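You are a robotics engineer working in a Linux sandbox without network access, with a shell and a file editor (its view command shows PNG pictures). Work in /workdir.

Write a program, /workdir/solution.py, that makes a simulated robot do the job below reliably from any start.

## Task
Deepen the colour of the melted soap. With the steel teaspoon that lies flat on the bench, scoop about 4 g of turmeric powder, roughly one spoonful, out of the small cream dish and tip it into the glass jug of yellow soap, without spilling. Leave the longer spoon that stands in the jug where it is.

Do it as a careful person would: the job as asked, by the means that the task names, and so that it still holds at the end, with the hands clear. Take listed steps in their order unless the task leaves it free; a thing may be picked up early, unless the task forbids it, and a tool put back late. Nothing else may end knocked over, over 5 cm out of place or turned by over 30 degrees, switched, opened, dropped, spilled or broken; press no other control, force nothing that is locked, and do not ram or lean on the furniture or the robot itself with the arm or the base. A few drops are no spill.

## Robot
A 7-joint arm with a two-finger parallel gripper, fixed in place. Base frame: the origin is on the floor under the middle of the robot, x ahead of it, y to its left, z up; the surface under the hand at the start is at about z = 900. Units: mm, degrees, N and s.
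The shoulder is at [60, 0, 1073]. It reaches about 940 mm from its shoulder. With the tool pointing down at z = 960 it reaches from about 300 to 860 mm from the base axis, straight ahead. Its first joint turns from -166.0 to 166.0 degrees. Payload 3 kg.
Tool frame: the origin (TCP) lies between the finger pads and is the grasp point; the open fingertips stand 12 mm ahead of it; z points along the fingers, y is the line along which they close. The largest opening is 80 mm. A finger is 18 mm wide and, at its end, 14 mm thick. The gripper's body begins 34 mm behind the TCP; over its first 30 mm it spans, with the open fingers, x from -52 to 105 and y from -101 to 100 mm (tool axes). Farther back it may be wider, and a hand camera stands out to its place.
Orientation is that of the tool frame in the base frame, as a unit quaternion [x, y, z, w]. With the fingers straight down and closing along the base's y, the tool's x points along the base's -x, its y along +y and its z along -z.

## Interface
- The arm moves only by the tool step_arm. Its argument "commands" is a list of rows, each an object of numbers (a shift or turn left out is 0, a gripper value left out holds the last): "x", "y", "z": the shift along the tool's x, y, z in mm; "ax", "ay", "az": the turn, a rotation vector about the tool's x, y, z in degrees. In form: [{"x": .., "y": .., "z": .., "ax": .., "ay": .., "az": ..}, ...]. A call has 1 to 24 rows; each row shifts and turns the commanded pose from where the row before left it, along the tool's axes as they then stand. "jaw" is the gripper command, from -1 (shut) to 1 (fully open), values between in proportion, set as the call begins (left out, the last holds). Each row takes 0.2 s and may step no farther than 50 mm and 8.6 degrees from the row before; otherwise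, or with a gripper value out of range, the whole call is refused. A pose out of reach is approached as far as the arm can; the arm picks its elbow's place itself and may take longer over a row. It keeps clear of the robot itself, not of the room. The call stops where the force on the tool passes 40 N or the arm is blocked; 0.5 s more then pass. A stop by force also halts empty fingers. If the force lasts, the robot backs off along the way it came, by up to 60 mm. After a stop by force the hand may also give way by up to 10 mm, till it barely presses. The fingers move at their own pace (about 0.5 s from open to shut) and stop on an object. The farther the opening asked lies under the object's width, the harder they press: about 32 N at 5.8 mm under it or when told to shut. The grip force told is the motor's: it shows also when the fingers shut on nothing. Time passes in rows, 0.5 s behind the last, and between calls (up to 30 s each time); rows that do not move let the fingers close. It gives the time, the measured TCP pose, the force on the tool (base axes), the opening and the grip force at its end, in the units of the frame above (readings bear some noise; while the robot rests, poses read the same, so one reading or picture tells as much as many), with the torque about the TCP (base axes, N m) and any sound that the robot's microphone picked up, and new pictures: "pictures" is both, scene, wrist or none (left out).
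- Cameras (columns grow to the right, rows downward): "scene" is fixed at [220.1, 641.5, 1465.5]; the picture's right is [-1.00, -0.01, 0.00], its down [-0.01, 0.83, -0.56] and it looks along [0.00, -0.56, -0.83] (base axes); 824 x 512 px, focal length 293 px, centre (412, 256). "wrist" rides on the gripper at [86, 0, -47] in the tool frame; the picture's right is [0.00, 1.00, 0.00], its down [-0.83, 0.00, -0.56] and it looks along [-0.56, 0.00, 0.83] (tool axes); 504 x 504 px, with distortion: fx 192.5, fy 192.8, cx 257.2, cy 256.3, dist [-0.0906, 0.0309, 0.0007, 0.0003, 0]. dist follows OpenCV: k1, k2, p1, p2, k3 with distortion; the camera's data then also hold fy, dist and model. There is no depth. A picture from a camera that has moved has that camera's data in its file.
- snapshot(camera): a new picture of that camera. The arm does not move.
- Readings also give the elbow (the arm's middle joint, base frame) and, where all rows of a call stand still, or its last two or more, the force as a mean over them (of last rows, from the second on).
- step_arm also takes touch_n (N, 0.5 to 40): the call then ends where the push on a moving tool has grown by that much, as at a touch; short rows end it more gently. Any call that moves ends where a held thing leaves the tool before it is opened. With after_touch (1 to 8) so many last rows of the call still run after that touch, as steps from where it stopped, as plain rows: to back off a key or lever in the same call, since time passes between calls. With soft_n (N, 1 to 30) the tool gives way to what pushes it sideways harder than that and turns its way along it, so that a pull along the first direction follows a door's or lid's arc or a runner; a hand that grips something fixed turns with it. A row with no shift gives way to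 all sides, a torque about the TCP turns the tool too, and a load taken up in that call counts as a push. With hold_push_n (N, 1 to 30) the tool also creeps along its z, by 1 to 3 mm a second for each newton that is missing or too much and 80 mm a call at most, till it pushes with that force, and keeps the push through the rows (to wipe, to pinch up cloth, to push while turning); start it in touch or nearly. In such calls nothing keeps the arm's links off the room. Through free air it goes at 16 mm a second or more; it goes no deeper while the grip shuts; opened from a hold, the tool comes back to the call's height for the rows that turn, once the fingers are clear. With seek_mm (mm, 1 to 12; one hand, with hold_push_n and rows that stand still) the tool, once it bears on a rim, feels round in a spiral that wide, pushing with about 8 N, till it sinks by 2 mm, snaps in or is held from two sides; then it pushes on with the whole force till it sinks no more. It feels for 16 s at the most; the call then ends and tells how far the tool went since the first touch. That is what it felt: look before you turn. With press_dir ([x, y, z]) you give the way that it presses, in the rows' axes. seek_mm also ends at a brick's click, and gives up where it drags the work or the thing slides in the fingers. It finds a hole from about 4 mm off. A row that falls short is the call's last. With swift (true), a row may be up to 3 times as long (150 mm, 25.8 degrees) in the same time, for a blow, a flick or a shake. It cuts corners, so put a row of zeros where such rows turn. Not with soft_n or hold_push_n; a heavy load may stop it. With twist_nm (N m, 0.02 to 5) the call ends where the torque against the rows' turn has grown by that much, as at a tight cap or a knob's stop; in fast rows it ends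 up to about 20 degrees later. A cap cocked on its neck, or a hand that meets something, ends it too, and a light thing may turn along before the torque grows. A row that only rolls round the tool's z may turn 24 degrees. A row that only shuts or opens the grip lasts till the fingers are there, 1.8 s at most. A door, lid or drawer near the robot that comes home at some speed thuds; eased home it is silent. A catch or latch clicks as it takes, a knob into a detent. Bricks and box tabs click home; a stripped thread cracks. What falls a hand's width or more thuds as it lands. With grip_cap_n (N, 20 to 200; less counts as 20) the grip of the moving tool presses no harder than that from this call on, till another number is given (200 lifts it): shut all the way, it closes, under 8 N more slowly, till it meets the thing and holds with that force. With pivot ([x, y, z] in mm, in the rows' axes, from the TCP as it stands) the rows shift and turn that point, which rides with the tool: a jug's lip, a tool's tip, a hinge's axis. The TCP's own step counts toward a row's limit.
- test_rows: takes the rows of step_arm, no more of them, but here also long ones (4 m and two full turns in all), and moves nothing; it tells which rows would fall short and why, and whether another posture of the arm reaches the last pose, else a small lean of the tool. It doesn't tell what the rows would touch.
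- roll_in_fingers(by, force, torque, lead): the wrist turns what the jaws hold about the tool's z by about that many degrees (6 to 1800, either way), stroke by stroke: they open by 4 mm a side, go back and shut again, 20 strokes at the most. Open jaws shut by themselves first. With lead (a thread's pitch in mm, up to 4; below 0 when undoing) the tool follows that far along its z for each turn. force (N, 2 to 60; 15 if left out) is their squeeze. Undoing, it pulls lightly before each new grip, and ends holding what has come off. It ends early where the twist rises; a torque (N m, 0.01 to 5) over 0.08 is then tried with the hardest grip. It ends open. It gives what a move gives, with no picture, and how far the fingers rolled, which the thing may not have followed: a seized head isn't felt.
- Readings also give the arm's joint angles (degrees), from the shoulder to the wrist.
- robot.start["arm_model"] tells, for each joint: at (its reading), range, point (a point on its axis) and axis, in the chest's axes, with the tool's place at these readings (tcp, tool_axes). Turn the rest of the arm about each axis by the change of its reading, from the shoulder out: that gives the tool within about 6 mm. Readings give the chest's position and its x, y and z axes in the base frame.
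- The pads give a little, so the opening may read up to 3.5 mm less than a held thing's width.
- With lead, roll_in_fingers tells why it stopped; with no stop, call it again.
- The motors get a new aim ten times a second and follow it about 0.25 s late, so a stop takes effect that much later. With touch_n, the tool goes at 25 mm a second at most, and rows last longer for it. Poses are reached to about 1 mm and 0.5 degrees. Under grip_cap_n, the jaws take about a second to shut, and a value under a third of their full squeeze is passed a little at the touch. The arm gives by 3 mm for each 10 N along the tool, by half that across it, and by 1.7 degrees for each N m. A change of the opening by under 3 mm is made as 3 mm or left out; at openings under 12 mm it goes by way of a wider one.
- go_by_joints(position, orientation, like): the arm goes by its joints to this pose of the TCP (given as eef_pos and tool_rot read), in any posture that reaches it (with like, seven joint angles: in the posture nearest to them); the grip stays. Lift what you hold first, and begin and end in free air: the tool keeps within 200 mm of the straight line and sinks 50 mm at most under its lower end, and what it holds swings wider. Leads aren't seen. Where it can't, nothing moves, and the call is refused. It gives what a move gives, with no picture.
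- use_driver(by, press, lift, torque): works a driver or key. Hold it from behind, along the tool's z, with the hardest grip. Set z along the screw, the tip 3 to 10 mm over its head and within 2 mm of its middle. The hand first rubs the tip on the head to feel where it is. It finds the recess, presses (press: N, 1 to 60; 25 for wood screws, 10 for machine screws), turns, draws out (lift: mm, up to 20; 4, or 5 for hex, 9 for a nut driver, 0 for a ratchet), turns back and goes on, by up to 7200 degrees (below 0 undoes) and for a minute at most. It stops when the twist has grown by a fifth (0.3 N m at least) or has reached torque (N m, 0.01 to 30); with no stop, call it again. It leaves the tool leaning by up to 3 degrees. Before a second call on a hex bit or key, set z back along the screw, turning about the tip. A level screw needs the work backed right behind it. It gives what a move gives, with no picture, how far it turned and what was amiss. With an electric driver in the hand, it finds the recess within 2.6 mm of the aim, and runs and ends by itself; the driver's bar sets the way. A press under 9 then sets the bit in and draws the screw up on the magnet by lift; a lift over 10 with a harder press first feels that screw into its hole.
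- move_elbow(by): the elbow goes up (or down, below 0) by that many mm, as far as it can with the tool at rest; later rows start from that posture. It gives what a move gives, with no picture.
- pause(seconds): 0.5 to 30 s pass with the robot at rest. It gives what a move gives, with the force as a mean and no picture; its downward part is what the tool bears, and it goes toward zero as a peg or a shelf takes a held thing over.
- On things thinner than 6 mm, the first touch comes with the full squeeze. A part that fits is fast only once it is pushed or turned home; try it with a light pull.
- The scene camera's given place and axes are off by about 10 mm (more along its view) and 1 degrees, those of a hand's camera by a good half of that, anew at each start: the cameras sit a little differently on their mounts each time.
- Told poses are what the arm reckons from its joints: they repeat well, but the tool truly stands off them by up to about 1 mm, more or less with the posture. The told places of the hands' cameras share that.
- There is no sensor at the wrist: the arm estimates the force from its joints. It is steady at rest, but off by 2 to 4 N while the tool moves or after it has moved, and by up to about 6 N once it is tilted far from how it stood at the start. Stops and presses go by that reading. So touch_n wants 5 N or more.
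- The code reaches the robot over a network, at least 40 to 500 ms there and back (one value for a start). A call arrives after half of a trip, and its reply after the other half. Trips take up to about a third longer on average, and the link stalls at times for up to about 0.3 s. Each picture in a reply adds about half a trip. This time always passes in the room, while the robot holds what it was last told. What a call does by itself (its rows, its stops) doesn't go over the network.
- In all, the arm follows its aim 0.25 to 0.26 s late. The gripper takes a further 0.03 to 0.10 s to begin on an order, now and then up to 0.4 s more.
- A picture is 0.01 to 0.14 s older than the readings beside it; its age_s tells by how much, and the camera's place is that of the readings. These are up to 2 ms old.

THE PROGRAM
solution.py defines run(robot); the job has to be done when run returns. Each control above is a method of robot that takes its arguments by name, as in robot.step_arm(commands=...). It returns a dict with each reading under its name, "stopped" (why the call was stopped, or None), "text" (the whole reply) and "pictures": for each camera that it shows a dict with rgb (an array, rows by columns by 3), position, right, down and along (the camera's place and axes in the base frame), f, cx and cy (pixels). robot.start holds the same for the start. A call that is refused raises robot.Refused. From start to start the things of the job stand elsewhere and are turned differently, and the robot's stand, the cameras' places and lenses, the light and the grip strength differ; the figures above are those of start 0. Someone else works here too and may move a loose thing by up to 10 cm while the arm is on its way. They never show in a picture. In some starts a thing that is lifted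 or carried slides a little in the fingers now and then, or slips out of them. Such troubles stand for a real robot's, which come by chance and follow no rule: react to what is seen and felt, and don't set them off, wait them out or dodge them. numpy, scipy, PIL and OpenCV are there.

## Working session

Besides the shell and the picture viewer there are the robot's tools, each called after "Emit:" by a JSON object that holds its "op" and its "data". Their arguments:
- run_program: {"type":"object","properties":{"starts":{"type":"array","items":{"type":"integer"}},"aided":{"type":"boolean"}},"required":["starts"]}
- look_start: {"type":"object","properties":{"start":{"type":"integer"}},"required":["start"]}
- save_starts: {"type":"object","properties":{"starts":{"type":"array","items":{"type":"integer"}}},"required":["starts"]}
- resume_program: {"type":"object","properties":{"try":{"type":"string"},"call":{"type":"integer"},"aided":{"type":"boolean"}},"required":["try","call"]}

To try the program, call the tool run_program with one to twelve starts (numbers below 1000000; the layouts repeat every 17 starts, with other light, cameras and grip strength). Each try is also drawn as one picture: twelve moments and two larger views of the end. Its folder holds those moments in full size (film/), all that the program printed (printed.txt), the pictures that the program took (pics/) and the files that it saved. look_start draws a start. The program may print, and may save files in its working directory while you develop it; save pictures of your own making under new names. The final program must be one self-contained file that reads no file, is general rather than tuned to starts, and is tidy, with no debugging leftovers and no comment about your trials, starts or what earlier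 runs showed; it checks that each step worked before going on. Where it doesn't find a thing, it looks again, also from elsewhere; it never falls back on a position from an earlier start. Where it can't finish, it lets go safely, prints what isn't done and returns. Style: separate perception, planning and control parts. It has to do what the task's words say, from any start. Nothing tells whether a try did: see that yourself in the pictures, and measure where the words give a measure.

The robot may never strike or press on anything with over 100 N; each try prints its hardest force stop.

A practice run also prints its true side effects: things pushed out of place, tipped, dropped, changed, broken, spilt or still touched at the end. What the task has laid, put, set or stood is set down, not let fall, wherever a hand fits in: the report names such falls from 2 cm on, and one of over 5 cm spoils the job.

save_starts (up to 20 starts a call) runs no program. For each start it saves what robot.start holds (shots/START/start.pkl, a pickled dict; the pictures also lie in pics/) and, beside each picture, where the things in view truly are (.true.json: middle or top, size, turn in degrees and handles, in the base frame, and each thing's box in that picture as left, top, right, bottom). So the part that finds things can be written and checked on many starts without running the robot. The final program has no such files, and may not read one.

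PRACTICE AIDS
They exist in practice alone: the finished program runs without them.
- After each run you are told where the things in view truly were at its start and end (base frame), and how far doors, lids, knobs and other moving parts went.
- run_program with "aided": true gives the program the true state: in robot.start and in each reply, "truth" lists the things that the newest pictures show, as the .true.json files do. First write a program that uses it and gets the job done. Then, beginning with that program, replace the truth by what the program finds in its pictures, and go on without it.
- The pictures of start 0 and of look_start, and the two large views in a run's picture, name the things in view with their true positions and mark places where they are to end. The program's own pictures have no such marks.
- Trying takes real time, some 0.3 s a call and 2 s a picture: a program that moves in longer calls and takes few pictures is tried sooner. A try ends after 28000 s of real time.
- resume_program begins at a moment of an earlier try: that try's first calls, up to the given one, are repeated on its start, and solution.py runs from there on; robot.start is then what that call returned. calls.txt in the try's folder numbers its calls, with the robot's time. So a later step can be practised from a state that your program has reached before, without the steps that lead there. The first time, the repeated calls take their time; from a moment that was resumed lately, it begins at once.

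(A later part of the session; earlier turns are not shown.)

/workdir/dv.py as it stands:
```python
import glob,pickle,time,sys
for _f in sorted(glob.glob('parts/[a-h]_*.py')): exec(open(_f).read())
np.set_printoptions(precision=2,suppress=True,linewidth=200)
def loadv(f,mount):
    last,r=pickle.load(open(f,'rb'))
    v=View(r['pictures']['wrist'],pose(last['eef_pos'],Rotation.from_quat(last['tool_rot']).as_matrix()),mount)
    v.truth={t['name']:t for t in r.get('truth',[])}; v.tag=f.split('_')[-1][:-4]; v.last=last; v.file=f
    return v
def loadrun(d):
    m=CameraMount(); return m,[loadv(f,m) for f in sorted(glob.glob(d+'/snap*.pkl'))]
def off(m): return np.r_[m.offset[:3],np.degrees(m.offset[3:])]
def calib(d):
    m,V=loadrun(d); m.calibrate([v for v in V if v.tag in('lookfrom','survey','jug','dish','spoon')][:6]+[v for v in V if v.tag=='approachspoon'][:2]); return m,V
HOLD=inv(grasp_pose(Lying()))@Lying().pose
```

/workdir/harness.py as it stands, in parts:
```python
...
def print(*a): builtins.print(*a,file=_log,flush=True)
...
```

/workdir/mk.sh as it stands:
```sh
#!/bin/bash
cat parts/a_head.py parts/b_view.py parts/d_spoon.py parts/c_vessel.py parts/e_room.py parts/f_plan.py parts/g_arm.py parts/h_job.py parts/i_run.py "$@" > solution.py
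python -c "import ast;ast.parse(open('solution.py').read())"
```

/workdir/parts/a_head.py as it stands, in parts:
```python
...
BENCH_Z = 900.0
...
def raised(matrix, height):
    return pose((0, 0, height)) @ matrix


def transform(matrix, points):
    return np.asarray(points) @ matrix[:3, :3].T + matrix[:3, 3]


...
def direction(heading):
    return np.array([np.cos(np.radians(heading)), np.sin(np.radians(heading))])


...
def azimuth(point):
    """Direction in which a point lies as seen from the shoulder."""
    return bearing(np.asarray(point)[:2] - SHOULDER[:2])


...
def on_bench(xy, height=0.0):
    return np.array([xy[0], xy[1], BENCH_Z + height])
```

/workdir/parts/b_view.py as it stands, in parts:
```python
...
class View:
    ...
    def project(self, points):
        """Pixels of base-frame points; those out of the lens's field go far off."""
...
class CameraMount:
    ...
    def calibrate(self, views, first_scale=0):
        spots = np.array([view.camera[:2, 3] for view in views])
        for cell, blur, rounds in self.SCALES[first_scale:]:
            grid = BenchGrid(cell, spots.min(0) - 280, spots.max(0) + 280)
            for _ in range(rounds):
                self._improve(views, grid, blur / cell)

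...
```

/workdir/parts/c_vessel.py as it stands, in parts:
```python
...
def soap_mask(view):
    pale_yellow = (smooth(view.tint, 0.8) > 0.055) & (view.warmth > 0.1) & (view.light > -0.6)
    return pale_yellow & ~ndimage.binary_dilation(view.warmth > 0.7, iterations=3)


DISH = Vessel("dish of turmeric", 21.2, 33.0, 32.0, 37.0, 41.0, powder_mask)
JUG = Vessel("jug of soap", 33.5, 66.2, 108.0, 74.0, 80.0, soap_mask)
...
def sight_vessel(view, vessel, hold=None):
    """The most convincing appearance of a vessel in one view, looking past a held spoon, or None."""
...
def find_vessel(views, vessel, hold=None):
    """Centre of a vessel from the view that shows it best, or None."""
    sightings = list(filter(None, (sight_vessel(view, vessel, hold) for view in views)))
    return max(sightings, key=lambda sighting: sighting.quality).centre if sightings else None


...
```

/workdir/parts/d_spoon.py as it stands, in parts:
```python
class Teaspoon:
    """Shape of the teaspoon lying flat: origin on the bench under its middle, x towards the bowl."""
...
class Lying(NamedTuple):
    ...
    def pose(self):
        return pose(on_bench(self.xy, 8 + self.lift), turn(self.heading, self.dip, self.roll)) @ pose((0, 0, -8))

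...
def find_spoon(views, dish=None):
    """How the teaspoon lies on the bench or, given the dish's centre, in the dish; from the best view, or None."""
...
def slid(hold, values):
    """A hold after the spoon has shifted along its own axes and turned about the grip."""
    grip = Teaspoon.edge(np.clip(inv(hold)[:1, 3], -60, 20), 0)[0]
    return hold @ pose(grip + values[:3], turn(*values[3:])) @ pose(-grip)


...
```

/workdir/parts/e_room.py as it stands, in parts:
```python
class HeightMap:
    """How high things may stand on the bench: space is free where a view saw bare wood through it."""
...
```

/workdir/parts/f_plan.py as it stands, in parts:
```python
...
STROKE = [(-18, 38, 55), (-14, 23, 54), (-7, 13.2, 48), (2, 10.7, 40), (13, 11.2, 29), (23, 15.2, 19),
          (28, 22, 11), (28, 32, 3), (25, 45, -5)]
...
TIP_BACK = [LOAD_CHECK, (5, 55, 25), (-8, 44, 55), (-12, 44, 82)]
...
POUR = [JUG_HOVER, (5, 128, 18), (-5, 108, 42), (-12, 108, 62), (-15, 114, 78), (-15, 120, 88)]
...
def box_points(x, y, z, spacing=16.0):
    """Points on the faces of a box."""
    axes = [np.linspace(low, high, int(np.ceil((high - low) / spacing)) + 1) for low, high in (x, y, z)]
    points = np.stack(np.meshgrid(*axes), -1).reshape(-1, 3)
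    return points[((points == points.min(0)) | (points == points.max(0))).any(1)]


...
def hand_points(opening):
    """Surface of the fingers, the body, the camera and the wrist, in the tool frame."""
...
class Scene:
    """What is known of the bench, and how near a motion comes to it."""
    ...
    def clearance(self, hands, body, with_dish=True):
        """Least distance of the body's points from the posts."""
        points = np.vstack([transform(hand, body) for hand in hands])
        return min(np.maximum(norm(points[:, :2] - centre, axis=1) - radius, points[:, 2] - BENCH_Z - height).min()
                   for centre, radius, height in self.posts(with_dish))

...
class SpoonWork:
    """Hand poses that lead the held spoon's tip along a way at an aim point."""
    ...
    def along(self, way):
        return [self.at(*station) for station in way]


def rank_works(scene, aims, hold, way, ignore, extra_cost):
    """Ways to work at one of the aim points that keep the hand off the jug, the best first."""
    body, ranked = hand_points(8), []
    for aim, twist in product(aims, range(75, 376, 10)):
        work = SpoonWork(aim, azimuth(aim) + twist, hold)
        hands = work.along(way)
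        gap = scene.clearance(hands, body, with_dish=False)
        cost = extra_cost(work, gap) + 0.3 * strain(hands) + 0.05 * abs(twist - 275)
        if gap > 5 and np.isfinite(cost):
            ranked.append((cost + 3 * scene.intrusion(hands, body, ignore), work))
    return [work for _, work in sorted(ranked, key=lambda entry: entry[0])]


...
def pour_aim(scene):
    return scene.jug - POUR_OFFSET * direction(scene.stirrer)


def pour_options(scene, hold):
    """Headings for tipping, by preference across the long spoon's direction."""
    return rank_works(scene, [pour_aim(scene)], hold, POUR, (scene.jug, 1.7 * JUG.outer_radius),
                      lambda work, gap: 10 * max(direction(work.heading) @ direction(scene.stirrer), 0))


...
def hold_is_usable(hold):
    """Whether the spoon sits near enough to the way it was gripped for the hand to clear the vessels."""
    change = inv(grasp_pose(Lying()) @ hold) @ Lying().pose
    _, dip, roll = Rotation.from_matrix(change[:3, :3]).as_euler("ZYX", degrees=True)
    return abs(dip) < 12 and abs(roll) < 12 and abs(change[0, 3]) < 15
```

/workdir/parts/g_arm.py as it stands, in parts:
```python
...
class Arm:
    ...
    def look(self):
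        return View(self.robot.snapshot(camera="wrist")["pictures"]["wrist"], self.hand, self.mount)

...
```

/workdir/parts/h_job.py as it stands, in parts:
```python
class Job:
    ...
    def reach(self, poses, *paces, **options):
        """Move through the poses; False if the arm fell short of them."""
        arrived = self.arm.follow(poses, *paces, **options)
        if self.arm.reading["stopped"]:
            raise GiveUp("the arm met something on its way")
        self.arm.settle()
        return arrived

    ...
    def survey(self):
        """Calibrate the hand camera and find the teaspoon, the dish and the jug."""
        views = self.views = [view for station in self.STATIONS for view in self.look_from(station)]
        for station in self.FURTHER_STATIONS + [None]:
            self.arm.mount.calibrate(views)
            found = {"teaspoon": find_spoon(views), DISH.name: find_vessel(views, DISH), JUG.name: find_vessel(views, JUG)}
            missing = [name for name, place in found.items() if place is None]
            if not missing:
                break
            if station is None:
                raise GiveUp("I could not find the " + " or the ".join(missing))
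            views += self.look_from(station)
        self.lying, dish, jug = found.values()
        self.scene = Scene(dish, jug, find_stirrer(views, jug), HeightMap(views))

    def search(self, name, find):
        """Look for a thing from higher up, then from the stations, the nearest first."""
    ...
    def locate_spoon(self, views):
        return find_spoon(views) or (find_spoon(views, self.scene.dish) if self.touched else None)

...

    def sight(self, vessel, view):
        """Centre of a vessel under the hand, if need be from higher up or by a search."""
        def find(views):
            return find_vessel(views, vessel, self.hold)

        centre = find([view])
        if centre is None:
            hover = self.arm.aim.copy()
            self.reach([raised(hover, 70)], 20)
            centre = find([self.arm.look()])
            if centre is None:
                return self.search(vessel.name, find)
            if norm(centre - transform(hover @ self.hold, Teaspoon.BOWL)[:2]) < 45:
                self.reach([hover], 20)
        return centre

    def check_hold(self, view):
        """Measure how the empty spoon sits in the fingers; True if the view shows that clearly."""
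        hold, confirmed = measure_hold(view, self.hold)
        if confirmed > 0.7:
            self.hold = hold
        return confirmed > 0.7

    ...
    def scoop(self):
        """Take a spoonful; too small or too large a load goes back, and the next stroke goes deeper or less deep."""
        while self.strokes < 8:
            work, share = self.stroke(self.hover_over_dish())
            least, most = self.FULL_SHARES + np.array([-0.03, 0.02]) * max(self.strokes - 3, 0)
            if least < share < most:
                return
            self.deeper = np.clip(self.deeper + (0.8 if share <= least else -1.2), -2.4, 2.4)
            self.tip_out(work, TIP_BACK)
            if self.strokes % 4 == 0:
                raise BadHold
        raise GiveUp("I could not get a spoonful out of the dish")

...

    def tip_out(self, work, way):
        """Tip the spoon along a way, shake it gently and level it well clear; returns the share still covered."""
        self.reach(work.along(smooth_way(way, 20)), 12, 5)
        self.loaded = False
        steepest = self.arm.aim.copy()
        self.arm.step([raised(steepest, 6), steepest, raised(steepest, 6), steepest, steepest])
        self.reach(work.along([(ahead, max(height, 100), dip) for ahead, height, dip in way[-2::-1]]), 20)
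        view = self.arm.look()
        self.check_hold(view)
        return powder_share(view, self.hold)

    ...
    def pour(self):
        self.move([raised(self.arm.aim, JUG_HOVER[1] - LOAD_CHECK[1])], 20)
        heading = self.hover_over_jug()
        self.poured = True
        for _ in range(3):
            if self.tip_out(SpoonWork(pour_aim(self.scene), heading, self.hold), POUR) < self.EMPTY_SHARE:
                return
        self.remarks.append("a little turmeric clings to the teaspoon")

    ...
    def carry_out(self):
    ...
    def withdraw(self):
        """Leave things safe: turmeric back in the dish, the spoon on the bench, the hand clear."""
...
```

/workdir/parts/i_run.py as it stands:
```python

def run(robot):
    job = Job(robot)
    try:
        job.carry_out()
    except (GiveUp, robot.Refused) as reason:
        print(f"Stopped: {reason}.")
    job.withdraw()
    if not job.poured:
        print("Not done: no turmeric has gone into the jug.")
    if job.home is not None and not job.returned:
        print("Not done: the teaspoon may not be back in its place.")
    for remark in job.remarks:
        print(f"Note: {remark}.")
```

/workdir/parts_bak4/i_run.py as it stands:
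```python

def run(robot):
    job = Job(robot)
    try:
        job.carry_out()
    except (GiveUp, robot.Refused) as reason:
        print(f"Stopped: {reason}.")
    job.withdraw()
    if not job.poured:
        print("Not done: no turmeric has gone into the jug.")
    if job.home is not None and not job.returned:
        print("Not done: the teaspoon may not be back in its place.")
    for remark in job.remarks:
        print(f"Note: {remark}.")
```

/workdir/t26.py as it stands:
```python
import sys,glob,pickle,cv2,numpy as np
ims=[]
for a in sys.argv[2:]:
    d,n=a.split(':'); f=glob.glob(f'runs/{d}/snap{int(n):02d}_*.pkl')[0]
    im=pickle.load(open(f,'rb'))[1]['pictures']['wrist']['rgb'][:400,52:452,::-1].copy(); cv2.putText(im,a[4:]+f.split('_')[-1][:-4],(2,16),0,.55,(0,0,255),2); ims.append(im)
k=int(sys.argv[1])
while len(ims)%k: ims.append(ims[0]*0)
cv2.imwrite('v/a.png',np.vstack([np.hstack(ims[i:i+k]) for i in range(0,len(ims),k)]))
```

View /workdir/v/a.png

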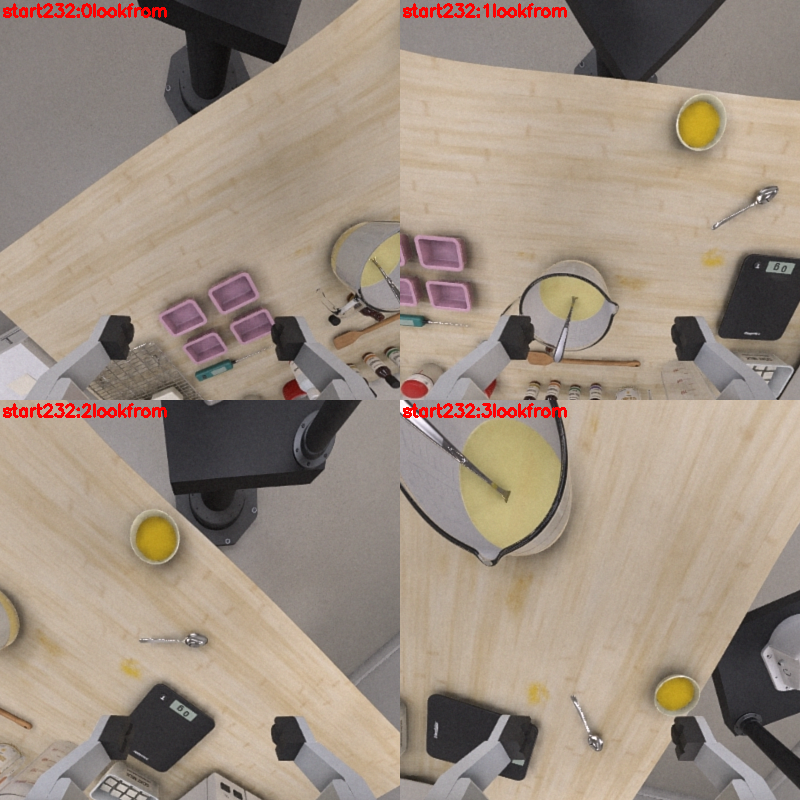

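```bash
cd /workdir && cat > t34.py <<'E'
exec(open('dv.py').read())
m,V=loadrun('runs/034_start232'); m.calibrate(V[:4]); print(off(m))
for v in V[:10]:
    s=sight_vessel(v,JUG); print(v.tag, s and (s.centre,round(s.misfit,2),round(s.coverage,2),round(s.quality,2)))
jug=find_vessel(V[:4],JUG); dish=find_vessel(V[:4],DISH)
for j in (jug,np.array([558,461.])):
    sc=Scene(dish,j,45,HeightMap(V[:4]))
    for hold in (HOLD, slid(HOLD,np.array([-4.3,0,0,0,-0.7,1.2]))):
        print([ (tw,round(sc.clearance(SpoonWork(pour_aim(sc),azimuth(pour_aim(sc))+tw,hold).along(POUR),hand_points(8),False),1)) for tw in range(75,376,10)])
ims=[]
for v in V[:4]:
    im=v.rgb[:400,:,::-1].astype(np.uint8).copy(); mk=ndimage.binary_opening(soap_mask(v))[:400]; im[mk]=(im[mk]*.5+[120,0,0]).astype(np.uint8)
    for r,h,c in((JUG.fill_radius,JUG.level,(0,0,255)),(JUG.mouth_radius,JUG.height,(0,255,0))):
        px=v.project([on_bench(np.array([558,461.])+r*direction(a),h) for a in range(0,360,6)])
        for p in px:
            if abs(p).max()<1000: cv2.circle(im,tuple(p.round().astype(int)),1,c,-1)
    ims.append(im)
cv2.imwrite('v/a.png',np.vstack([np.hstack(ims[:2]),np.hstack(ims[2:])]))
E
python t34.py
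```

```text
[  1.81  -0.21 -10.3   -0.42   0.15  -0.26]
lookfrom (array([538.72, 472.39]), np.float64(0.55), np.float32(0.38), np.float64(0.36))
lookfrom (array([539.27, 470.95]), np.float64(0.5), np.float32(0.75), np.float64(0.75))
lookfrom None
lookfrom (array([539.73, 470.78]), np.float64(0.56), np.float32(0.88), np.float64(0.83))
approachspoon None
approachspoon None
approachspoon None
approachspoon None
approachspoon None
approachspoon None
[(75, np.float64(9.9)), (85, np.float64(9.9)), (95, np.float64(9.9)), (105, np.float64(9.9)), (115, np.float64(9.9)), (125, np.float64(9.9)), (135, np.float64(9.9)), (145, np.float64(9.9)), (155, np.float64(7.6)), (165, np.float64(5.9)), (175, np.float64(5.9)), (185, np.float64(5.9)), (195, np.float64(5.9)), (205, np.float64(6.2)), (215, np.float64(9.9)), (225, np.float64(9.9)), (235, np.float64(9.9)), (245, np.float64(9.9)), (255, np.float64(9.9)), (265, np.float64(9.9)), (275, np.float64(9.9)), (285, np.float64(9.9)), (295, np.float64(9.9)), (305, np.float64(9.9)), (315, np.float64(9.9)), (325, np.float64(9.3)), (335, np.float64(-1.6)), (345, np.float64(-2.0)), (355, np.float64(1.2)), (365, np.float64(1.5)), (375, np.float64(-1.2))]
[(75, np.float64(4.8)), (85, np.float64(4.8)), (95, np.float64(4.8)), (105, np.float64(4.8)), (115, np.float64(4.8)), (125, np.float64(4.8)), (135, np.float64(4.8)), (145, np.float64(4.8)), (155, np.float64(4.8)), (165, np.float64(4.8)), (175, np.float64(4.8)), (185, np.float64(4.8)), (195, np.float64(4.8)), (205, np.float64(4.8)), (215, np.float64(4.8)), (225, np.float64(4.8)), (235, np.float64(4.8)), (245, np.float64(4.8)), (255, np.float64(4.8)), (265, np.float64(4.8)), (275, np.float64(4.8)), (285, np.float64(4.8)), (295, np.float64(4.8)), (305, np.float64(4.8)), (315, np.float64(4.8)), (325, np.float64(4.8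)), (335, np.float64(-3.3)), (345, np.float64(-3.3)), (355, np.float64(-3.3)), (365, np.float64(-3.3)), (375, np.float64(-3.3))]
[(75, np.float64(9.9)), (85, np.float64(9.9)), (95, np.float64(9.9)), (105, np.float64(9.9)), (115, np.float64(9.9)), (125, np.float64(9.9)), (135, np.float64(9.9)), (145, np.float64(9.9)), (155, np.float64(9.8)), (165, np.float64(5.9)), (175, np.float64(5.9)), (185, np.float64(5.9)), (195, np.float64(5.9)), (205, np.float64(5.9)), (215, np.float64(9.9)), (225, np.float64(9.9)), (235, np.float64(9.9)), (245, np.float64(9.9)), (255, np.float64(9.9)), (265, np.float64(9.9)), (275, np.float64(9.9)), (285, np.float64(9.9)), (295, np.float64(9.9)), (305, np.float64(9.9)), (315, np.float64(9.9)), (325, np.float64(9.9)), (335, np.float64(-0.2)), (345, np.float64(-2.1)), (355, np.float64(1.1)), (365, np.float64(2.2)), (375, np.float64(0.3))]
[(75, np.float64(4.8)), (85, np.float64(4.8)), (95, np.float64(4.8)), (105, np.float64(4.8)), (115, np.float64(4.8)), (125, np.float64(4.8)), (135, np.float64(4.8)), (145, np.float64(4.8)), (155, np.float64(4.8)), (165, np.float64(4.8)), (175, np.float64(4.8)), (185, np.float64(4.8)), (195, np.float64(4.8)), (205, np.float64(4.8)), (215, np.float64(4.8)), (225, np.float64(4.8)), (235, np.float64(4.8)), (245, np.float64(4.8)), (255, np.float64(4.8)), (265, np.float64(4.8)), (275, np.float64(4.8)), (285, np.float64(4.8)), (295, np.float64(4.8)), (305, np.float64(4.8)), (315, np.float64(4.8)), (325, np.float64(4.8)), (335, np.float64(-3.3)), (345, np.float64(-3.3)), (355, np.float64(-3.3)), (365, np.float64(-3.3)), (375, np.float64(-3.3))]
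```

View /workdir/v/a.png

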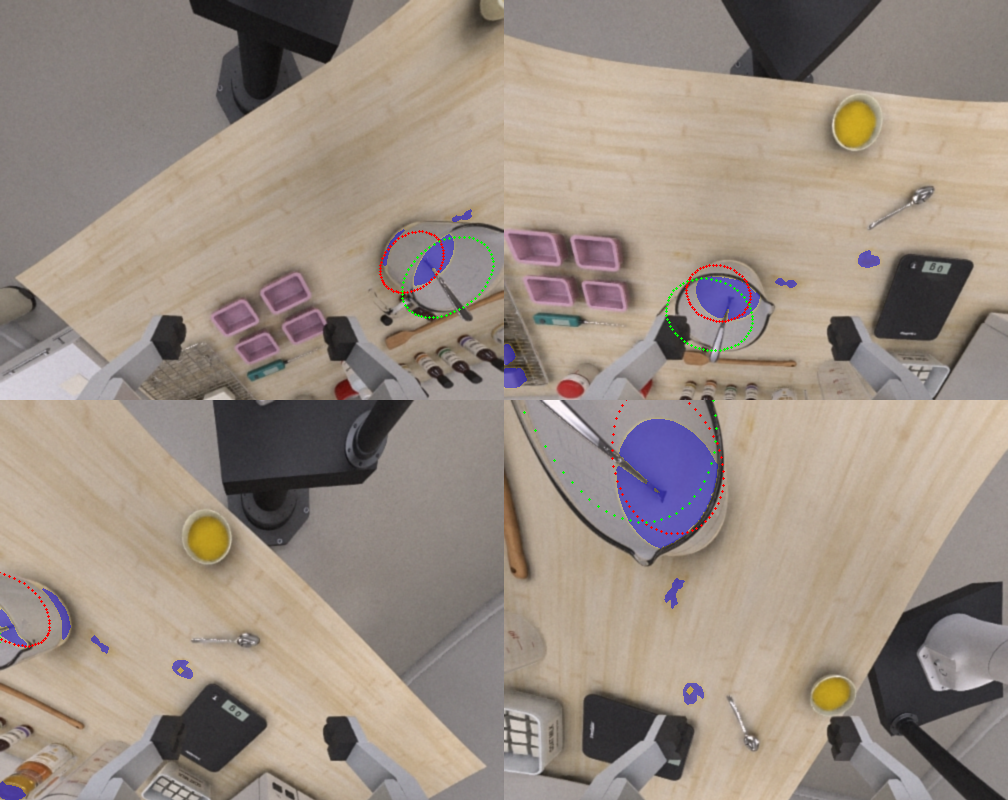

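```bash
cd /workdir && cat > t35.py <<'E'
exec(open('dv.py').read())
sc=Scene(np.array([300,300.]),np.array([3000,0.]),0,None)
for al in (0,-5,-10,-15):
  for dip in (-4,0,5,12):
    hold=slid(HOLD,np.array([al,0,0,0,dip,0]))
    w=SpoonWork(sc.dish,0,hold)
    tips=box_points((-9,9),(-17,17),(0,12),3)
    body=np.vstack([hand_points(8),tips])
    print(al,dip,hold_is_usable(hold),'stroke',[round(sc.clearance([h],body),0) for h in w.along(STROKE)],'tipback',[round(transform(h,body)[:,2].min()-900) for h in w.along(TIP_BACK)],'pour',[round(transform(h,body)[:,2].min()-900) for h in w.along(POUR)])
E
python t35.py | sed 's/np.float64//g'; ls runs/034_start233/*tipout* runs/034_start237/*tipout*; python t26.py 3 034_start233:14 034_start233:15 034_start233:16 034_start237:16
```

```text
0 -4 True stroke [(31.0), (17.0), (12.0), (15.0), (20.0), (14.0), (12.0), (13.0), (15.0)] tipback [41, 85, 69, 45] pour [137, 148, 143, 127, 119, 115]
0 0 True stroke [(39.0), (25.0), (20.0), (23.0), (19.0), (14.0), (13.0), (13.0), (15.0)] tipback [41, 85, 77, 50] pour [137, 149, 151, 134, 124, 120]
0 5 True stroke [(48.0), (34.0), (30.0), (28.0), (19.0), (15.0), (12.0), (13.0), (15.0)] tipback [40, 86, 86, 57] pour [136, 150, 160, 143, 132, 126]
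0 12 True stroke [(62.0), (48.0), (41.0), (30.0), (19.0), (15.0), (12.0), (13.0), (16.0)] tipback [40, 87, 100, 68] pour [136, 149, 161, 156, 143, 136]
-5 -4 True stroke [(27.0), (13.0), (8.0), (12.0), (15.0), (10.0), (8.0), (8.0), (10.0)] tipback [42, 82, 65, 40] pour [138, 146, 140, 123, 114, 110]
-5 0 True stroke [(35.0), (20.0), (16.0), (20.0), (15.0), (10.0), (8.0), (8.0), (10.0)] tipback [41, 83, 73, 45] pour [137, 147, 148, 130, 119, 115]
-5 5 True stroke [(44.0), (30.0), (26.0), (26.0), (15.0), (10.0), (7.0), (8.0), (11.0)] tipback [41, 84, 82, 52] pour [137, 148, 157, 139, 127, 121]
-5 12 True stroke [(58.0), (44.0), (38.0), (27.0), (15.0), (10.0), (7.0), (8.0), (11.0)] tipback [41, 86, 96, 63] pour [137, 149, 159, 153, 139, 131]
-10 -4 True stroke [(23.0), (9.0), (4.0), (8.0), (11.0), (6.0), (3.0), (4.0), (5.0)] tipback [42, 80, 61, 35] pour [138, 144, 136, 118, 109, 105]
-10 0 True stroke [(30.0), (16.0), (12.0), (17.0), (12.0), (5.0), (3.0), (3.0), (5.0)] tipback [42, 81, 68, 40] pour [138, 146, 144, 125, 115, 110]
-10 5 True stroke [(40.0), (27.0), (23.0), (23.0), (11.0), (5.0), (2.0), (3.0), (6.0)] tipback [42, 83, 78, 47] pour [138, 147, 154, 135, 122, 116]
-10 12 True stroke [(55.0), (41.0), (35.0), (25.0), (14.0), (6.0), (3.0), (3.0), (6.0)] tipback [43, 85, 93, 59] pour [139, 148, 156, 149, 134, 126]
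-15 -4 True stroke [(18.0), (4.0), (6.0), (12.0), (8.0), (2.0), (-2.0), (-1.0), (0.0)] tipback [42, 77, 56, 30] pour [138, 142, 132, 114, 104, 100]
-15 0 True stroke [(26.0), (12.0), (9.0), (14.0), (7.0), (1.0), (-2.0), (-1.0), (2.0)] tipback [42, 79, 64, 35] pour [138, 144, 141, 121, 110, 105]
-15 5 False stroke [(37.0), (23.0), (19.0), (20.0), (9.0), (3.0), (0.0), (1.0), (3.0)] tipback [43, 81, 75, 43] pour [139, 146, 151, 131, 117, 111]
-15 12 False stroke [(52.0), (38.0), (32.0), (22.0), (12.0), (5.0), (3.0), (3.0), (6.0)] tipback [44, 84, 90, 54] pour [140, 147, 154, 145, 129, 121]
runs/034_start233/snap15_tipout.pkl
runs/034_start233/snap16_tipout.pkl
runs/034_start237/snap14_tipout.pkl
runs/034_start237/snap19_tipout.pkl
```

```bash
cd /workdir && python t26.py 3 034_start233:14 034_start233:15 034_start233:16 034_start237:19 034_start233:13 034_start233:17
```

```text
(no output)
```

View /workdir/v/a.png

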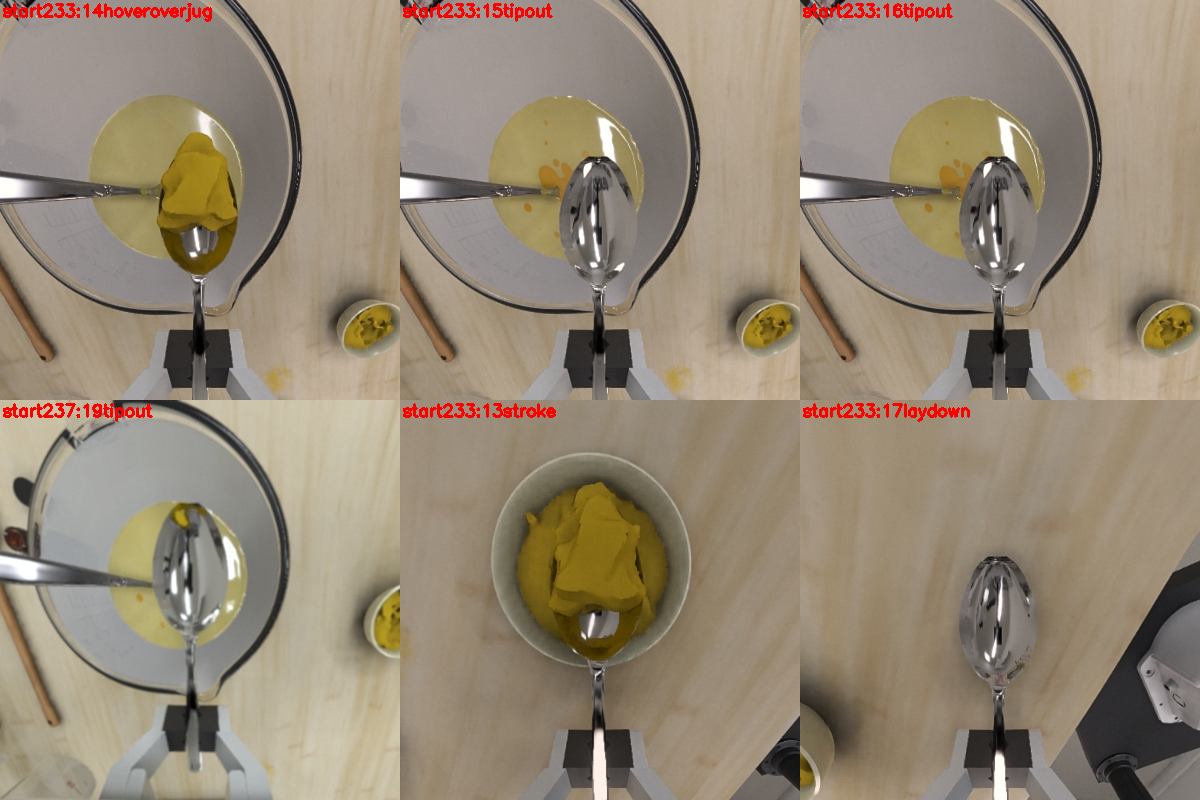

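```bash
cd /workdir && python - <<'E'
p='parts/f_plan.py'; s=open(p).read()
s=s.replace('''def rank_works(''','''def clear_way(way, hold, vessel):
    """A way of the tip, raised wherever the hand would not clear the vessel's rim."""
    hands = SpoonWork(np.zeros(2), 0.0, hold).along(way)
    lows = [transform(hand, hand_points(8))[:, 2].min() - BENCH_Z for hand in hands]
    return [(ahead, height + max(vessel.height + 11 - low, 0), dip) for (ahead, height, dip), low in zip(way, lows)]


def rank_works(''')
s=s.replace('''    return rank_works(scene, [pour_aim(scene)], hold, POUR, (scene.jug, 1.7 * JUG.outer_radius),
''','''    return rank_works(scene, [pour_aim(scene)], hold, clear_way(POUR, hold, JUG), (scene.jug, 1.7 * JUG.outer_radius),
''')
s=s.replace("abs(change[0, 3]) < 15","abs(change[0, 3]) < 12")
open(p,'w').write(s)

p='parts/h_job.py'; s=open(p).read()
s=s.replace('''    def tip_out(self, work, way):
        """Tip the spoon along a way, shake it gently and level it well clear; returns the share still covered."""
''','''    def tip_out(self, work, way, vessel):
        """Tip the spoon along a way, shake it gently and level it well clear; returns the share still covered."""
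        way = clear_way(way, work.hold, vessel)
''')
s=s.replace("self.tip_out(work, TIP_BACK)","self.tip_out(work, TIP_BACK, DISH)").replace("self.hold), POUR) <","self.hold), POUR, JUG) <")
old=s[s.index('    def sight(self'):s.index('    def check_hold')]
new='''    def sight(self, vessel, view):
        """Centre of a vessel under the hand, if need be from higher up and aside, or by a search."""
        def find(views):
            return find_vessel(views, vessel, self.hold)

        centre = find([view])
        if centre is None:
            hover = self.arm.aim.copy()
            above = raised(hover, 70)
            self.reach([above, above @ pose((0, 50, 0))], 20)
            centre = find([self.arm.look()])
            if centre is None:
                return self.search(vessel.name, find)
            if norm(centre - transform(hover @ self.hold, Teaspoon.BOWL)[:2]) < 45:
                self.reach([above, hover], 20)
        return centre

'''
s=s.replace(old,new)
s=s.replace('''found = {"teaspoon": find_spoon(views), DISH.name: find_vessel(views, DISH), JUG.name: find_vessel(views, JUG)}''',
'''found = {"teaspoon": self.locate_spoon(views),
                     DISH.name: find_vessel(views, DISH), JUG.name: find_vessel(views, JUG)}''')
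open(p,'w').write(s)

p='parts/i_run.py'; s=open(p).read()
s=s.replace('''    try:
        job.carry_out()
    except (GiveUp, robot.Refused) as reason:
        print(f"Stopped: {reason}.")
    job.withdraw()
''','''    for _ in range(2):
        try:
            job.carry_out()
            break
        except (GiveUp, robot.Refused) as reason:
            print(f"Stopped: {reason}.")
        finally:
            job.withdraw()
''')
open(p,'w').write(s)
E
sed -n '/def carry_out/,/def withdraw/p' parts/h_job.py; grep -n "SHORT" -B6 -A12 runs/034_start234/log.txt | cut -c1-260 | sed -n 1,34p
```

```text
    def carry_out(self):
        self.survey()
        for _ in range(16):
            try:
                self.use_spoon()
            except Dropped:
                self.place = self.home
            self.returned = self.spoon_is_home()
            if self.loaded and not self.lying.in_dish:
                self.remarks.append("the teaspoon slipped while it was full, so turmeric may be spilt")
            self.loaded = False
            if self.returned and self.poured:
                return
        raise GiveUp("the teaspoon does not stay in the fingers")

    def withdraw(self):
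15-   NOGO 9 twist 275->375 would fall short: row 8 (row 8: joint 1, 7 at its end (1 is at the shoulder); short by 24.0 mm and 0.0 degrees; another posture of the arm reaches the last pose)
16-   step t23.5 n19 [  74.2  487.  1070. ] err [-0.3  0.2  0.9] o 24.3 F [-0.2, 1.2, 1.1]   
17-  look 4 approachspoon ('teasp', [62.0, 508.0, 907.0], 117.0, 0) ('small', [484.0, 592.0, 916.0], 62.0, 0)
18-   step t29.7 n7 [ 74.  488.1 944.9] err [0.1 0.3 0.1] o 24.3 F [-0.3, -1.2, 1.5]   
19-  look 5 approachspoon ('teasp', [62.0, 508.0, 907.0], 117.0, 0) ('small', [484.0, 592.0, 916.0], 62.0, 0)
20-approach_spoon True [ 63.3 508.5 117.2  -2.6] mount [-0.8  0.8  9.9  0.2 -0.  -0.1]
21:   SHORT t32.1 n9 [ 74.  487.7 914.9] err [-0.8 -0.5 25.7] o 24.3 F [-0.4, -0.7, 0.6]   er); short by 4.0 mm and 0.0 degrees) joints allow a turn about the tool's z of: [330.0, 0.0] chest position: [0.1, -0.1, 1073.0] chest axes: [[1.0, 0.0, 0.0001], [0.0, 
22-   step t33.5 n3 [ 73.2 487.2 941.6] err [-0.1  0.1  0.2] o 24.3 F [-0.5, -0.8, 0.0]   
23-   step t34.5 n1 [ 73.2 487.2 941.6] err [0.  0.1 0.1] o 24.3 F [-0.6, -0.8, 0.0]   
24-   NOGO 9 twist 389->375 would fall short: row 8 (row 8: joint 1, 7 at its end (1 is at the shoulder); short by 25.0 mm and 0.0 degrees; another posture of the arm reaches the last pose)
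25-   NOGO 9 twist 389->375 would fall short: row 8 (row 8: joint 1, 7 at its end (1 is at the shoulder); short by 25.0 mm and 0.0 degrees; another posture of the arm reaches the last pose)
26-   NOGO 9 twist 389->375 would fall short: row 8 (row 8: joint 1, 7 at its end (1 is at the shoulder); short by 25.0 mm and 0.0 degrees; another posture of the arm reaches the last pose)
27-   NOGO 9 twist 389->375 would fall short: row 8 (row 8: joint 1, 7 at its end (1 is at the shoulder); short by 25.0 mm and 0.0 degrees; another posture of the arm reaches the last pose)
28-   NOGO 9 twist 389->375 would fall short: row 8 (row 8: joint 1, 7 at its end (1 is at the shoulder); short by 25.0 mm and 0.0 degrees; another posture of the arm reaches the last pose)
29-   NOGO 9 twist 389->375 would fall short: row 8 (row 8: joint 1, 7 at its end (1 is at the shoulder); short by 25.0 mm and 0.0 degrees; another posture of the arm reaches the last pose)
30-   NOGO 9 twist 389->375 would fall short: row 8 (row 8: joint 1, 7 at its end (1 is at the shoulder); short by 25.0 mm and 0.0 degrees; another posture of the arm reaches the last pose)
31-   NOGO 9 twist 389->375 would fall short: row 8 (row 8: joint 1, 7 at its end (1 is at the shoulder); short by 25.0 mm and 0.0 degrees; another posture of the arm reaches the last pose)
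32-   NOGO 9 twist 389->389 would fall short: row 8 (row 8: joint 1, 7 at its end (1 is at the shoulder); short by 25.0 mm and 0.0 degrees; another posture of the arm reaches the last pose)
33-   NOGO 9 twist 389->389 would fall short: row 8 (row 8: joint 1, 7 at its end (1 is at the shoulder); short by 25.0 mm and 0.0 degrees; another posture of the arm reaches the last pose)
--
45-approach_spoon True [ 62.9 508.6 117.1  -2.8] mount [-0.8  0.5  9.7  0.1 -0.  -0.1]
46-   step t59.4 n9 [ 73.6 487.8 914.9] err [ 0.7  0.2 -0.2] o 24.3 F [-1.8, -1.2, 1.6]   
47-   step t60.6 n1 [ 73.6 487.8 914.9] err [ 0.7  0.3 -0.2] o 6.4 F [-1.7, -1.2, 1.3]   
48-grip True 6.4
49-   step t62.3 n5 [ 73.6 487.8 949.9] err [-0.  -0.3  0.3] o 6.4 F [-0.6, -0.3, -0.8] in [20.8 -0.1 12.9]  
50-pick_up None
51:   SHORT t66.3 n16 [158.7 469.  950.1] err [-15.2  -1.2  -0.2] o 0.0 F [-0.8, -1.1, 0.6]  stopped in row 14: the held thing left the tool; the commanded pose is now the measured one  -240.0] chest position: [0.2, -0.1, 1073.0] chest axes: [[1.0, 0.0, 0.0], 
52-go_to_work RAISED Dropped()
53-scoop RAISED Dropped()
54-   step t68.8 n9 [ 143.5  467.8 1120. ] err [ 0.2 -0.2 -0.2] o 0.0 F [0.2, -0.8, -2.2]   
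55-  look 8 search ('teasp', [114.0, 465.0, 907.0], -159.0, 0) ('small', [484.0, 592.0, 916.0], 62.0, 0)
56-search [115.  466.1 201.4  -0.7  -0.   -0. ]
57-spoon_is_home False
58-   step t70.5 n1 [ 143.5  467.8 1120. ] err [ 0.1 -0.2 -0.6] o 24.0 F [0.2, -0.7, -2.1]   
```

```bash
cd /workdir && sed -i "/'untwist'/d" dbg.py && ./mk.sh dbg.py
```

```text
(no output)
```

Emit:
{"op": "run_program", "data": {"starts": [232,238,239,240,241,242,243,244,245,246], "aided": true}}

```text
start 232: the program ran to its end; ended at 83 s after 46 calls; force stops 0; side effects: none; picture: runs/035_start232/film.png
truly, at the start (base frame, mm): teaspoon middle [172.0, 556.0, 907.0], turned 177.0 degrees; small dish middle [175.0, 376.0, 916.0], turned 77.0 degrees; glass measuring jug middle [558.0, 461.0, 954.0], turned 152.0 degrees; kitchen scale tare button middle [208.0, 675.0, 919.0], slid to -0.0 (shut 0.0, open 2.0); kitchen scale middle [230.0, 774.0, 909.0], turned -45.0 degrees
truly, at the end (base frame, mm): teaspoon middle [172.0, 556.0, 907.0], turned 176.0 degrees; small dish middle [175.0, 376.0, 916.0], turned 77.0 degrees; glass measuring jug middle [558.0, 461.0, 954.0], turned 152.0 degrees; kitchen scale tare button middle [208.0, 675.0, 919.0], slid to -0.0 (shut 0.0, open 2.0); kitchen scale middle [230.0, 774.0, 909.0], turned -45.0 degrees; stirring spoon middle [567.0, 496.0, 965.0], turned -147.0 degrees; microwave start button middle [86.0, 934.0, 946.0], slid to -0.0 (shut 0.0, open 2.0); cube of soap base middle [365.0, 899.0, 916.0], turned -45.0 degrees; cube of soap base middle [342.0, 920.0, 916.0], turned -39.0 degrees
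truly, parts that move: kitchen scale tare button slides from 0 (shut) to 2 (open) mm: -0 at the start, -0 to -0 on the way, -0 at the end; spray button slides from 0 (shut) to 6 (open) mm: -0 at the start, -0 to -0 on the way, -0 at the end; microwave start button slides from 0 (shut) to 2 (open) mm: -0 at the start, -0 to -0 on the way, -0 at the end

start 238: the program ran to its end; ended at 140 s after 78 calls; force stops 0; side effects: none; picture: runs/035_start238/film.png
truly, at the start (base frame, mm): teaspoon middle [92.0, 574.0, 907.0], turned -75.0 degrees; small dish middle [372.0, 630.0, 916.0], turned 153.0 degrees; glass measuring jug middle [558.0, 390.0, 954.0], turned 152.0 degrees; kitchen scale tare button middle [208.0, 604.0, 919.0], slid to -0.0 (shut 0.0, open 2.0)
truly, at the end (base frame, mm): teaspoon middle [19.0, 612.0, 907.0], turned -71.0 degrees; small dish middle [372.0, 630.0, 916.0], turned 153.0 degrees; glass measuring jug middle [558.0, 390.0, 954.0], turned 152.0 degrees; microwave time dial middle [64.0, 873.0, 1046.0], turned to 0.0 degrees (shut 0.0, open 330.0); kitchen scale tare button middle [208.0, 604.0, 919.0], slid to -0.0 (shut 0.0, open 2.0); microwave start button middle [86.0, 864.0, 946.0], slid to -0.0 (shut 0.0, open 2.0); kitchen scale middle [230.0, 704.0, 909.0], turned -45.0 degrees; microwave stop button middle [55.0, 895.0, 946.0], slid to -0.0 (shut 0.0, open 2.0); microwave door middle [-80.0, 1053.0, 1041.0], turned to 0.0 degrees (shut 0.0, open 100.0)
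truly, parts that move: kitchen scale tare button slides from 0 (shut) to 2 (open) mm: -0 at the start, -0 to -0 on the way, -0 at the end; spray button slides from 0 (shut) to 6 (open) mm: -0 at the start, -0 to -0 on the way, -0 at the end; microwave time dial turns from 0 (shut) to 330 (open) degrees: 0 at the start, 0 to 0 on the way, 0 at the end; microwave start button slides from 0 (shut) to 2 (open) mm: -0 at the start, -0 to -0 on the way, -0 at the end; microwave stop button slides from 0 (shut) to 2 (open) mm: -0 at the start, -0 to -0 on the way, -0 at the end; microwave door turns from 0 (shut) to 100 (open) degrees: 0 at the start, 0 to 0 on the way, 0 at the end

start 239: the program ran to its end; ended at 219 s after 111 calls; force stops 0; side effects: none; picture: runs/035_start239/film.png
truly, at the start (base frame, mm): teaspoon middle [308.0, 288.0, 907.0], turned 31.0 degrees; small dish middle [359.0, 542.0, 916.0], turned -161.0 degrees; glass measuring jug middle [558.0, 390.0, 954.0], turned 151.0 degrees; stirring spoon middle [567.0, 425.0, 965.0], turned -147.0 degrees; soap mould middle [693.0, 163.0, 914.0], turned -45.0 degrees
truly, at the end (base frame, mm): teaspoon middle [237.0, 328.0, 907.0], turned 28.0 degrees; small dish middle [359.0, 542.0, 916.0], turned -161.0 degrees; glass measuring jug middle [558.0, 390.0, 954.0], turned 151.0 degrees; kitchen scale tare button middle [208.0, 604.0, 919.0], slid to -0.0 (shut 0.0, open 2.0); stirring spoon middle [567.0, 425.0, 965.0], turned -147.0 degrees; kitchen scale middle [230.0, 704.0, 909.0], turned -45.0 degrees
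truly, parts that move: spray button slides from 0 (shut) to 6 (open) mm: -0 at the start, -0 to -0 on the way, -0 at the end; kitchen scale tare button slides from 0 (shut) to 2 (open) mm: -0 at the start, -0 to -0 on the way, -0 at the end; microwave start button slides from 0 (shut) to 2 (open) mm: -0 at the start, -0 to -0 on the way, -0 at the end; microwave time dial turns from 0 (shut) to 330 (open) degrees: 0 at the start, 0 to 0 on the way, 0 at the end; microwave stop button slides from 0 (shut) to 2 (open) mm: -0 at the start, -0 to -0 on the way, -0 at the end
Note: a little turmeric clings to the teaspoon.

start 240: the program ran to its end; ended at 159 s after 92 calls; force stops 0; side effects: none; picture: runs/035_start240/film.png
truly, at the start (base frame, mm): teaspoon middle [76.0, 714.0, 907.0], turned 83.0 degrees; small dish middle [335.0, 670.0, 916.0], turned 138.0 degrees; glass measuring jug middle [593.0, 496.0, 954.0], turned 151.0 degrees
truly, at the end (base frame, mm): teaspoon middle [113.0, 647.0, 907.0], turned 91.0 degrees; small dish middle [335.0, 670.0, 916.0], turned 138.0 degrees; glass measuring jug middle [593.0, 496.0, 954.0], turned 151.0 degrees; kitchen scale tare button middle [243.0, 710.0, 919.0], slid to -0.0 (shut 0.0, open 2.0); kitchen scale middle [265.0, 810.0, 909.0], turned -45.0 degrees; microwave start button middle [122.0, 970.0, 946.0], slid to -0.0 (shut 0.0, open 2.0); microwave stop button middle [91.0, 1001.0, 946.0], slid to -0.0 (shut 0.0, open 2.0)
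truly, parts that move: kitchen scale tare button slides from 0 (shut) to 2 (open) mm: -0 at the start, -0 to -0 on the way, -0 at the end; microwave start button slides from 0 (shut) to 2 (open) mm: -0 at the start, -0 to -0 on the way, -0 at the end; spray button slides from 0 (shut) to 6 (open) mm: -0 at the start, -0 to -0 on the way, -0 at the end; microwave stop button slides from 0 (shut) to 2 (open) mm: -0 at the start, -0 to -0 on the way, -0 at the end

start 241: the program ran to its end; ended at 78 s after 45 calls; force stops 0; side effects: none; picture: runs/035_start241/film.png
truly, at the start (base frame, mm): teaspoon middle [111.0, 477.0, 907.0], turned -65.0 degrees; small dish middle [196.0, 313.0, 916.0], turned 77.0 degrees; glass measuring jug middle [487.0, 461.0, 954.0], turned 152.0 degrees; kitchen scale tare button middle [137.0, 675.0, 919.0], slid to -0.0 (shut 0.0, open 2.0)
truly, at the end (base frame, mm): teaspoon middle [111.0, 478.0, 907.0], turned -65.0 degrees; small dish middle [196.0, 313.0, 916.0], turned 77.0 degrees; glass measuring jug middle [487.0, 461.0, 954.0], turned 152.0 degrees; kitchen scale tare button middle [137.0, 675.0, 919.0], slid to -0.0 (shut 0.0, open 2.0); kitchen scale middle [159.0, 774.0, 909.0], turned -45.0 degrees; stirring spoon middle [496.0, 496.0, 965.0], turned -147.0 degrees
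truly, parts that move: kitchen scale tare button slides from 0 (shut) to 2 (open) mm: -0 at the start, -0 to -0 on the way, -0 at the end; spray button slides from 0 (shut) to 6 (open) mm: -0 at the start, -0 to -0 on the way, -0 at the end; microwave time dial turns from 0 (shut) to 330 (open) degrees: 0 at the start, 0 to 0 on the way, 0 at the end

start 242: the program ran to its end; ended at 169 s after 92 calls; force stops 0; side effects: none; picture: runs/035_start242/film.png
truly, at the start (base frame, mm): teaspoon middle [179.0, 568.0, 907.0], turned 100.0 degrees; small dish middle [282.0, 468.0, 916.0], turned -149.0 degrees; glass measuring jug middle [558.0, 461.0, 954.0], turned 152.0 degrees
truly, at the end (base frame, mm): teaspoon middle [115.0, 507.0, 907.0], turned 89.0 degrees; small dish middle [282.0, 468.0, 916.0], turned -149.0 degrees; glass measuring jug middle [558.0, 461.0, 954.0], turned 152.0 degrees; kitchen scale tare button middle [208.0, 675.0, 919.0], slid to -0.0 (shut 0.0, open 2.0); kitchen scale middle [230.0, 774.0, 909.0], turned -45.0 degrees
truly, parts that move: spray button slides from 0 (shut) to 6 (open) mm: -0 at the start, -0 to -0 on the way, -0 at the end; kitchen scale tare button slides from 0 (shut) to 2 (open) mm: -0 at the start, -0 to -0 on the way, -0 at the end

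start 243: the program ran to its end; ended at 74 s after 45 calls; force stops 0; side effects: none; picture: runs/035_start243/film.png
truly, at the start (base frame, mm): teaspoon middle [124.0, 517.0, 907.0], turned -132.0 degrees; small dish middle [365.0, 711.0, 916.0], turned -154.0 degrees; glass measuring jug middle [558.0, 532.0, 954.0], turned 151.0 degrees; kitchen scale tare button middle [208.0, 745.0, 919.0], slid to -0.0 (shut 0.0, open 2.0)
truly, at the end (base frame, mm): teaspoon middle [124.0, 517.0, 907.0], turned -132.0 degrees; small dish middle [365.0, 711.0, 916.0], turned -154.0 degrees; glass measuring jug middle [558.0, 532.0, 954.0], turned 151.0 degrees; kitchen scale middle [230.0, 845.0, 909.0], turned -45.0 degrees; stirring spoon middle [567.0, 566.0, 965.0], turned -147.0 degrees
truly, parts that move: kitchen scale tare button slides from 0 (shut) to 2 (open) mm: -0 at the start, -0 to -0 on the way, -0 at the end; microwave time dial turns from 0 (shut) to 330 (open) degrees: 0 at the start, 0 to 0 on the way, 0 at the end

start 244: the program ran to its end; ended at 152 s after 85 calls; force stops 0; side effects: none; picture: runs/035_start244/film.png
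truly, at the start (base frame, mm): teaspoon middle [8.0, 571.0, 907.0], turned 110.0 degrees; small dish middle [305.0, 337.0, 916.0], turned -38.0 degrees; glass measuring jug middle [558.0, 461.0, 954.0], turned 151.0 degrees; stirring spoon middle [567.0, 495.0, 965.0], turned -147.0 degrees; soap mould middle [693.0, 233.0, 914.0], turned -45.0 degrees; lemongrass oil bottle middle [645.0, 521.0, 939.0], turned -35.0 degrees; soap mould middle [764.0, 304.0, 914.0], turned -45.0 degrees; black bottle cap middle [710.0, 502.0, 908.0], turned -45.0 degrees; spray button middle [841.0, 453.0, 1035.0], slid to -0.0 (shut 0.0, open 6.0); soap mould middle [781.0, 145.0, 914.0], turned -45.0 degrees
truly, at the end (base frame, mm): teaspoon middle [14.0, 519.0, 907.0], turned 110.0 degrees; small dish middle [305.0, 337.0, 916.0], turned -38.0 degrees; glass measuring jug middle [558.0, 461.0, 954.0], turned 151.0 degrees; kitchen scale tare button middle [208.0, 675.0, 919.0], slid to -0.0 (shut 0.0, open 2.0); kitchen scale middle [230.0, 774.0, 909.0], turned -45.0 degrees
truly, parts that move: spray button slides from 0 (shut) to 6 (open) mm: -0 at the start, -0 to -0 on the way, -0 at the end; kitchen scale tare button slides from 0 (shut) to 2 (open) mm: -0 at the start, -0 to -0 on the way, -0 at the end

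start 245: the program ran to its end; ended at 81 s after 45 calls; force stops 0; side effects: none; picture: runs/035_start245/film.png
truly, at the start (base frame, mm): teaspoon middle [-11.0, 514.0, 907.0], turned 103.0 degrees; small dish middle [241.0, 360.0, 916.0], turned -134.0 degrees; glass measuring jug middle [523.0, 426.0, 954.0], turned 152.0 degrees; kitchen scale tare button middle [172.0, 639.0, 919.0], slid to -0.0 (shut 0.0, open 2.0)
truly, at the end (base frame, mm): teaspoon middle [-11.0, 514.0, 907.0], turned 103.0 degrees; small dish middle [241.0, 360.0, 916.0], turned -134.0 degrees; glass measuring jug middle [523.0, 426.0, 954.0], turned 152.0 degrees; kitchen scale tare button middle [172.0, 639.0, 919.0], slid to -0.0 (shut 0.0, open 2.0); kitchen scale middle [194.0, 739.0, 909.0], turned -45.0 degrees
truly, parts that move: kitchen scale tare button slides from 0 (shut) to 2 (open) mm: -0 at the start, -0 to -0 on the way, -0 at the end; spray button slides from 0 (shut) to 6 (open) mm: -0 at the start, -0 to -0 on the way, -0 at the end; microwave time dial turns from 0 (shut) to 330 (open) degrees: 0 at the start, 0 to 0 on the way, 0 at the end; microwave start button slides from 0 (shut) to 2 (open) mm: -0 at the start, -0 to -0 on the way, -0 at the end

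start 246: the program ran to its end; ended at 125 s after 67 calls; force stops 0; side effects: none; picture: runs/035_start246/film.png
truly, at the start (base frame, mm): teaspoon middle [338.0, 352.0, 907.0], turned -149.0 degrees; small dish middle [599.0, 216.0, 916.0], turned 22.0 degrees; glass measuring jug middle [671.0, -69.0, 954.0], turned 106.0 degrees; kitchen scale tare button middle [574.0, 330.0, 919.0], slid to -0.0 (shut 0.0, open 2.0); stirring spoon middle [701.0, -51.0, 965.0], turned 168.0 degrees
truly, at the end (base frame, mm): teaspoon middle [404.0, 288.0, 907.0], turned -162.0 degrees; small dish middle [599.0, 216.0, 916.0], turned 22.0 degrees; glass measuring jug middle [671.0, -69.0, 954.0], turned 106.0 degrees; kitchen scale tare button middle [574.0, 330.0, 919.0], slid to -0.0 (shut 0.0, open 2.0); kitchen scale middle [660.0, 385.0, 909.0], turned -90.0 degrees; microwave time dial middle [663.0, 622.0, 1046.0], turned to 0.0 degrees (shut 0.0, open 330.0)
truly, parts that move: kitchen scale tare button slides from 0 (shut) to 2 (open) mm: -0 at the start, -0 to -0 on the way, -0 at the end; microwave time dial turns from 0 (shut) to 330 (open) degrees: 0 at the start, 0 to 0 on the way, 0 at the end; microwave start button slides from 0 (shut) to 2 (open) mm: -0 at the start, -0 to -0 on the way, -0 at the end; microwave stop button slides from 0 (shut) to 2 (open) mm: -0 at the start, -0 to -0 on the way, -0 at the end
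```

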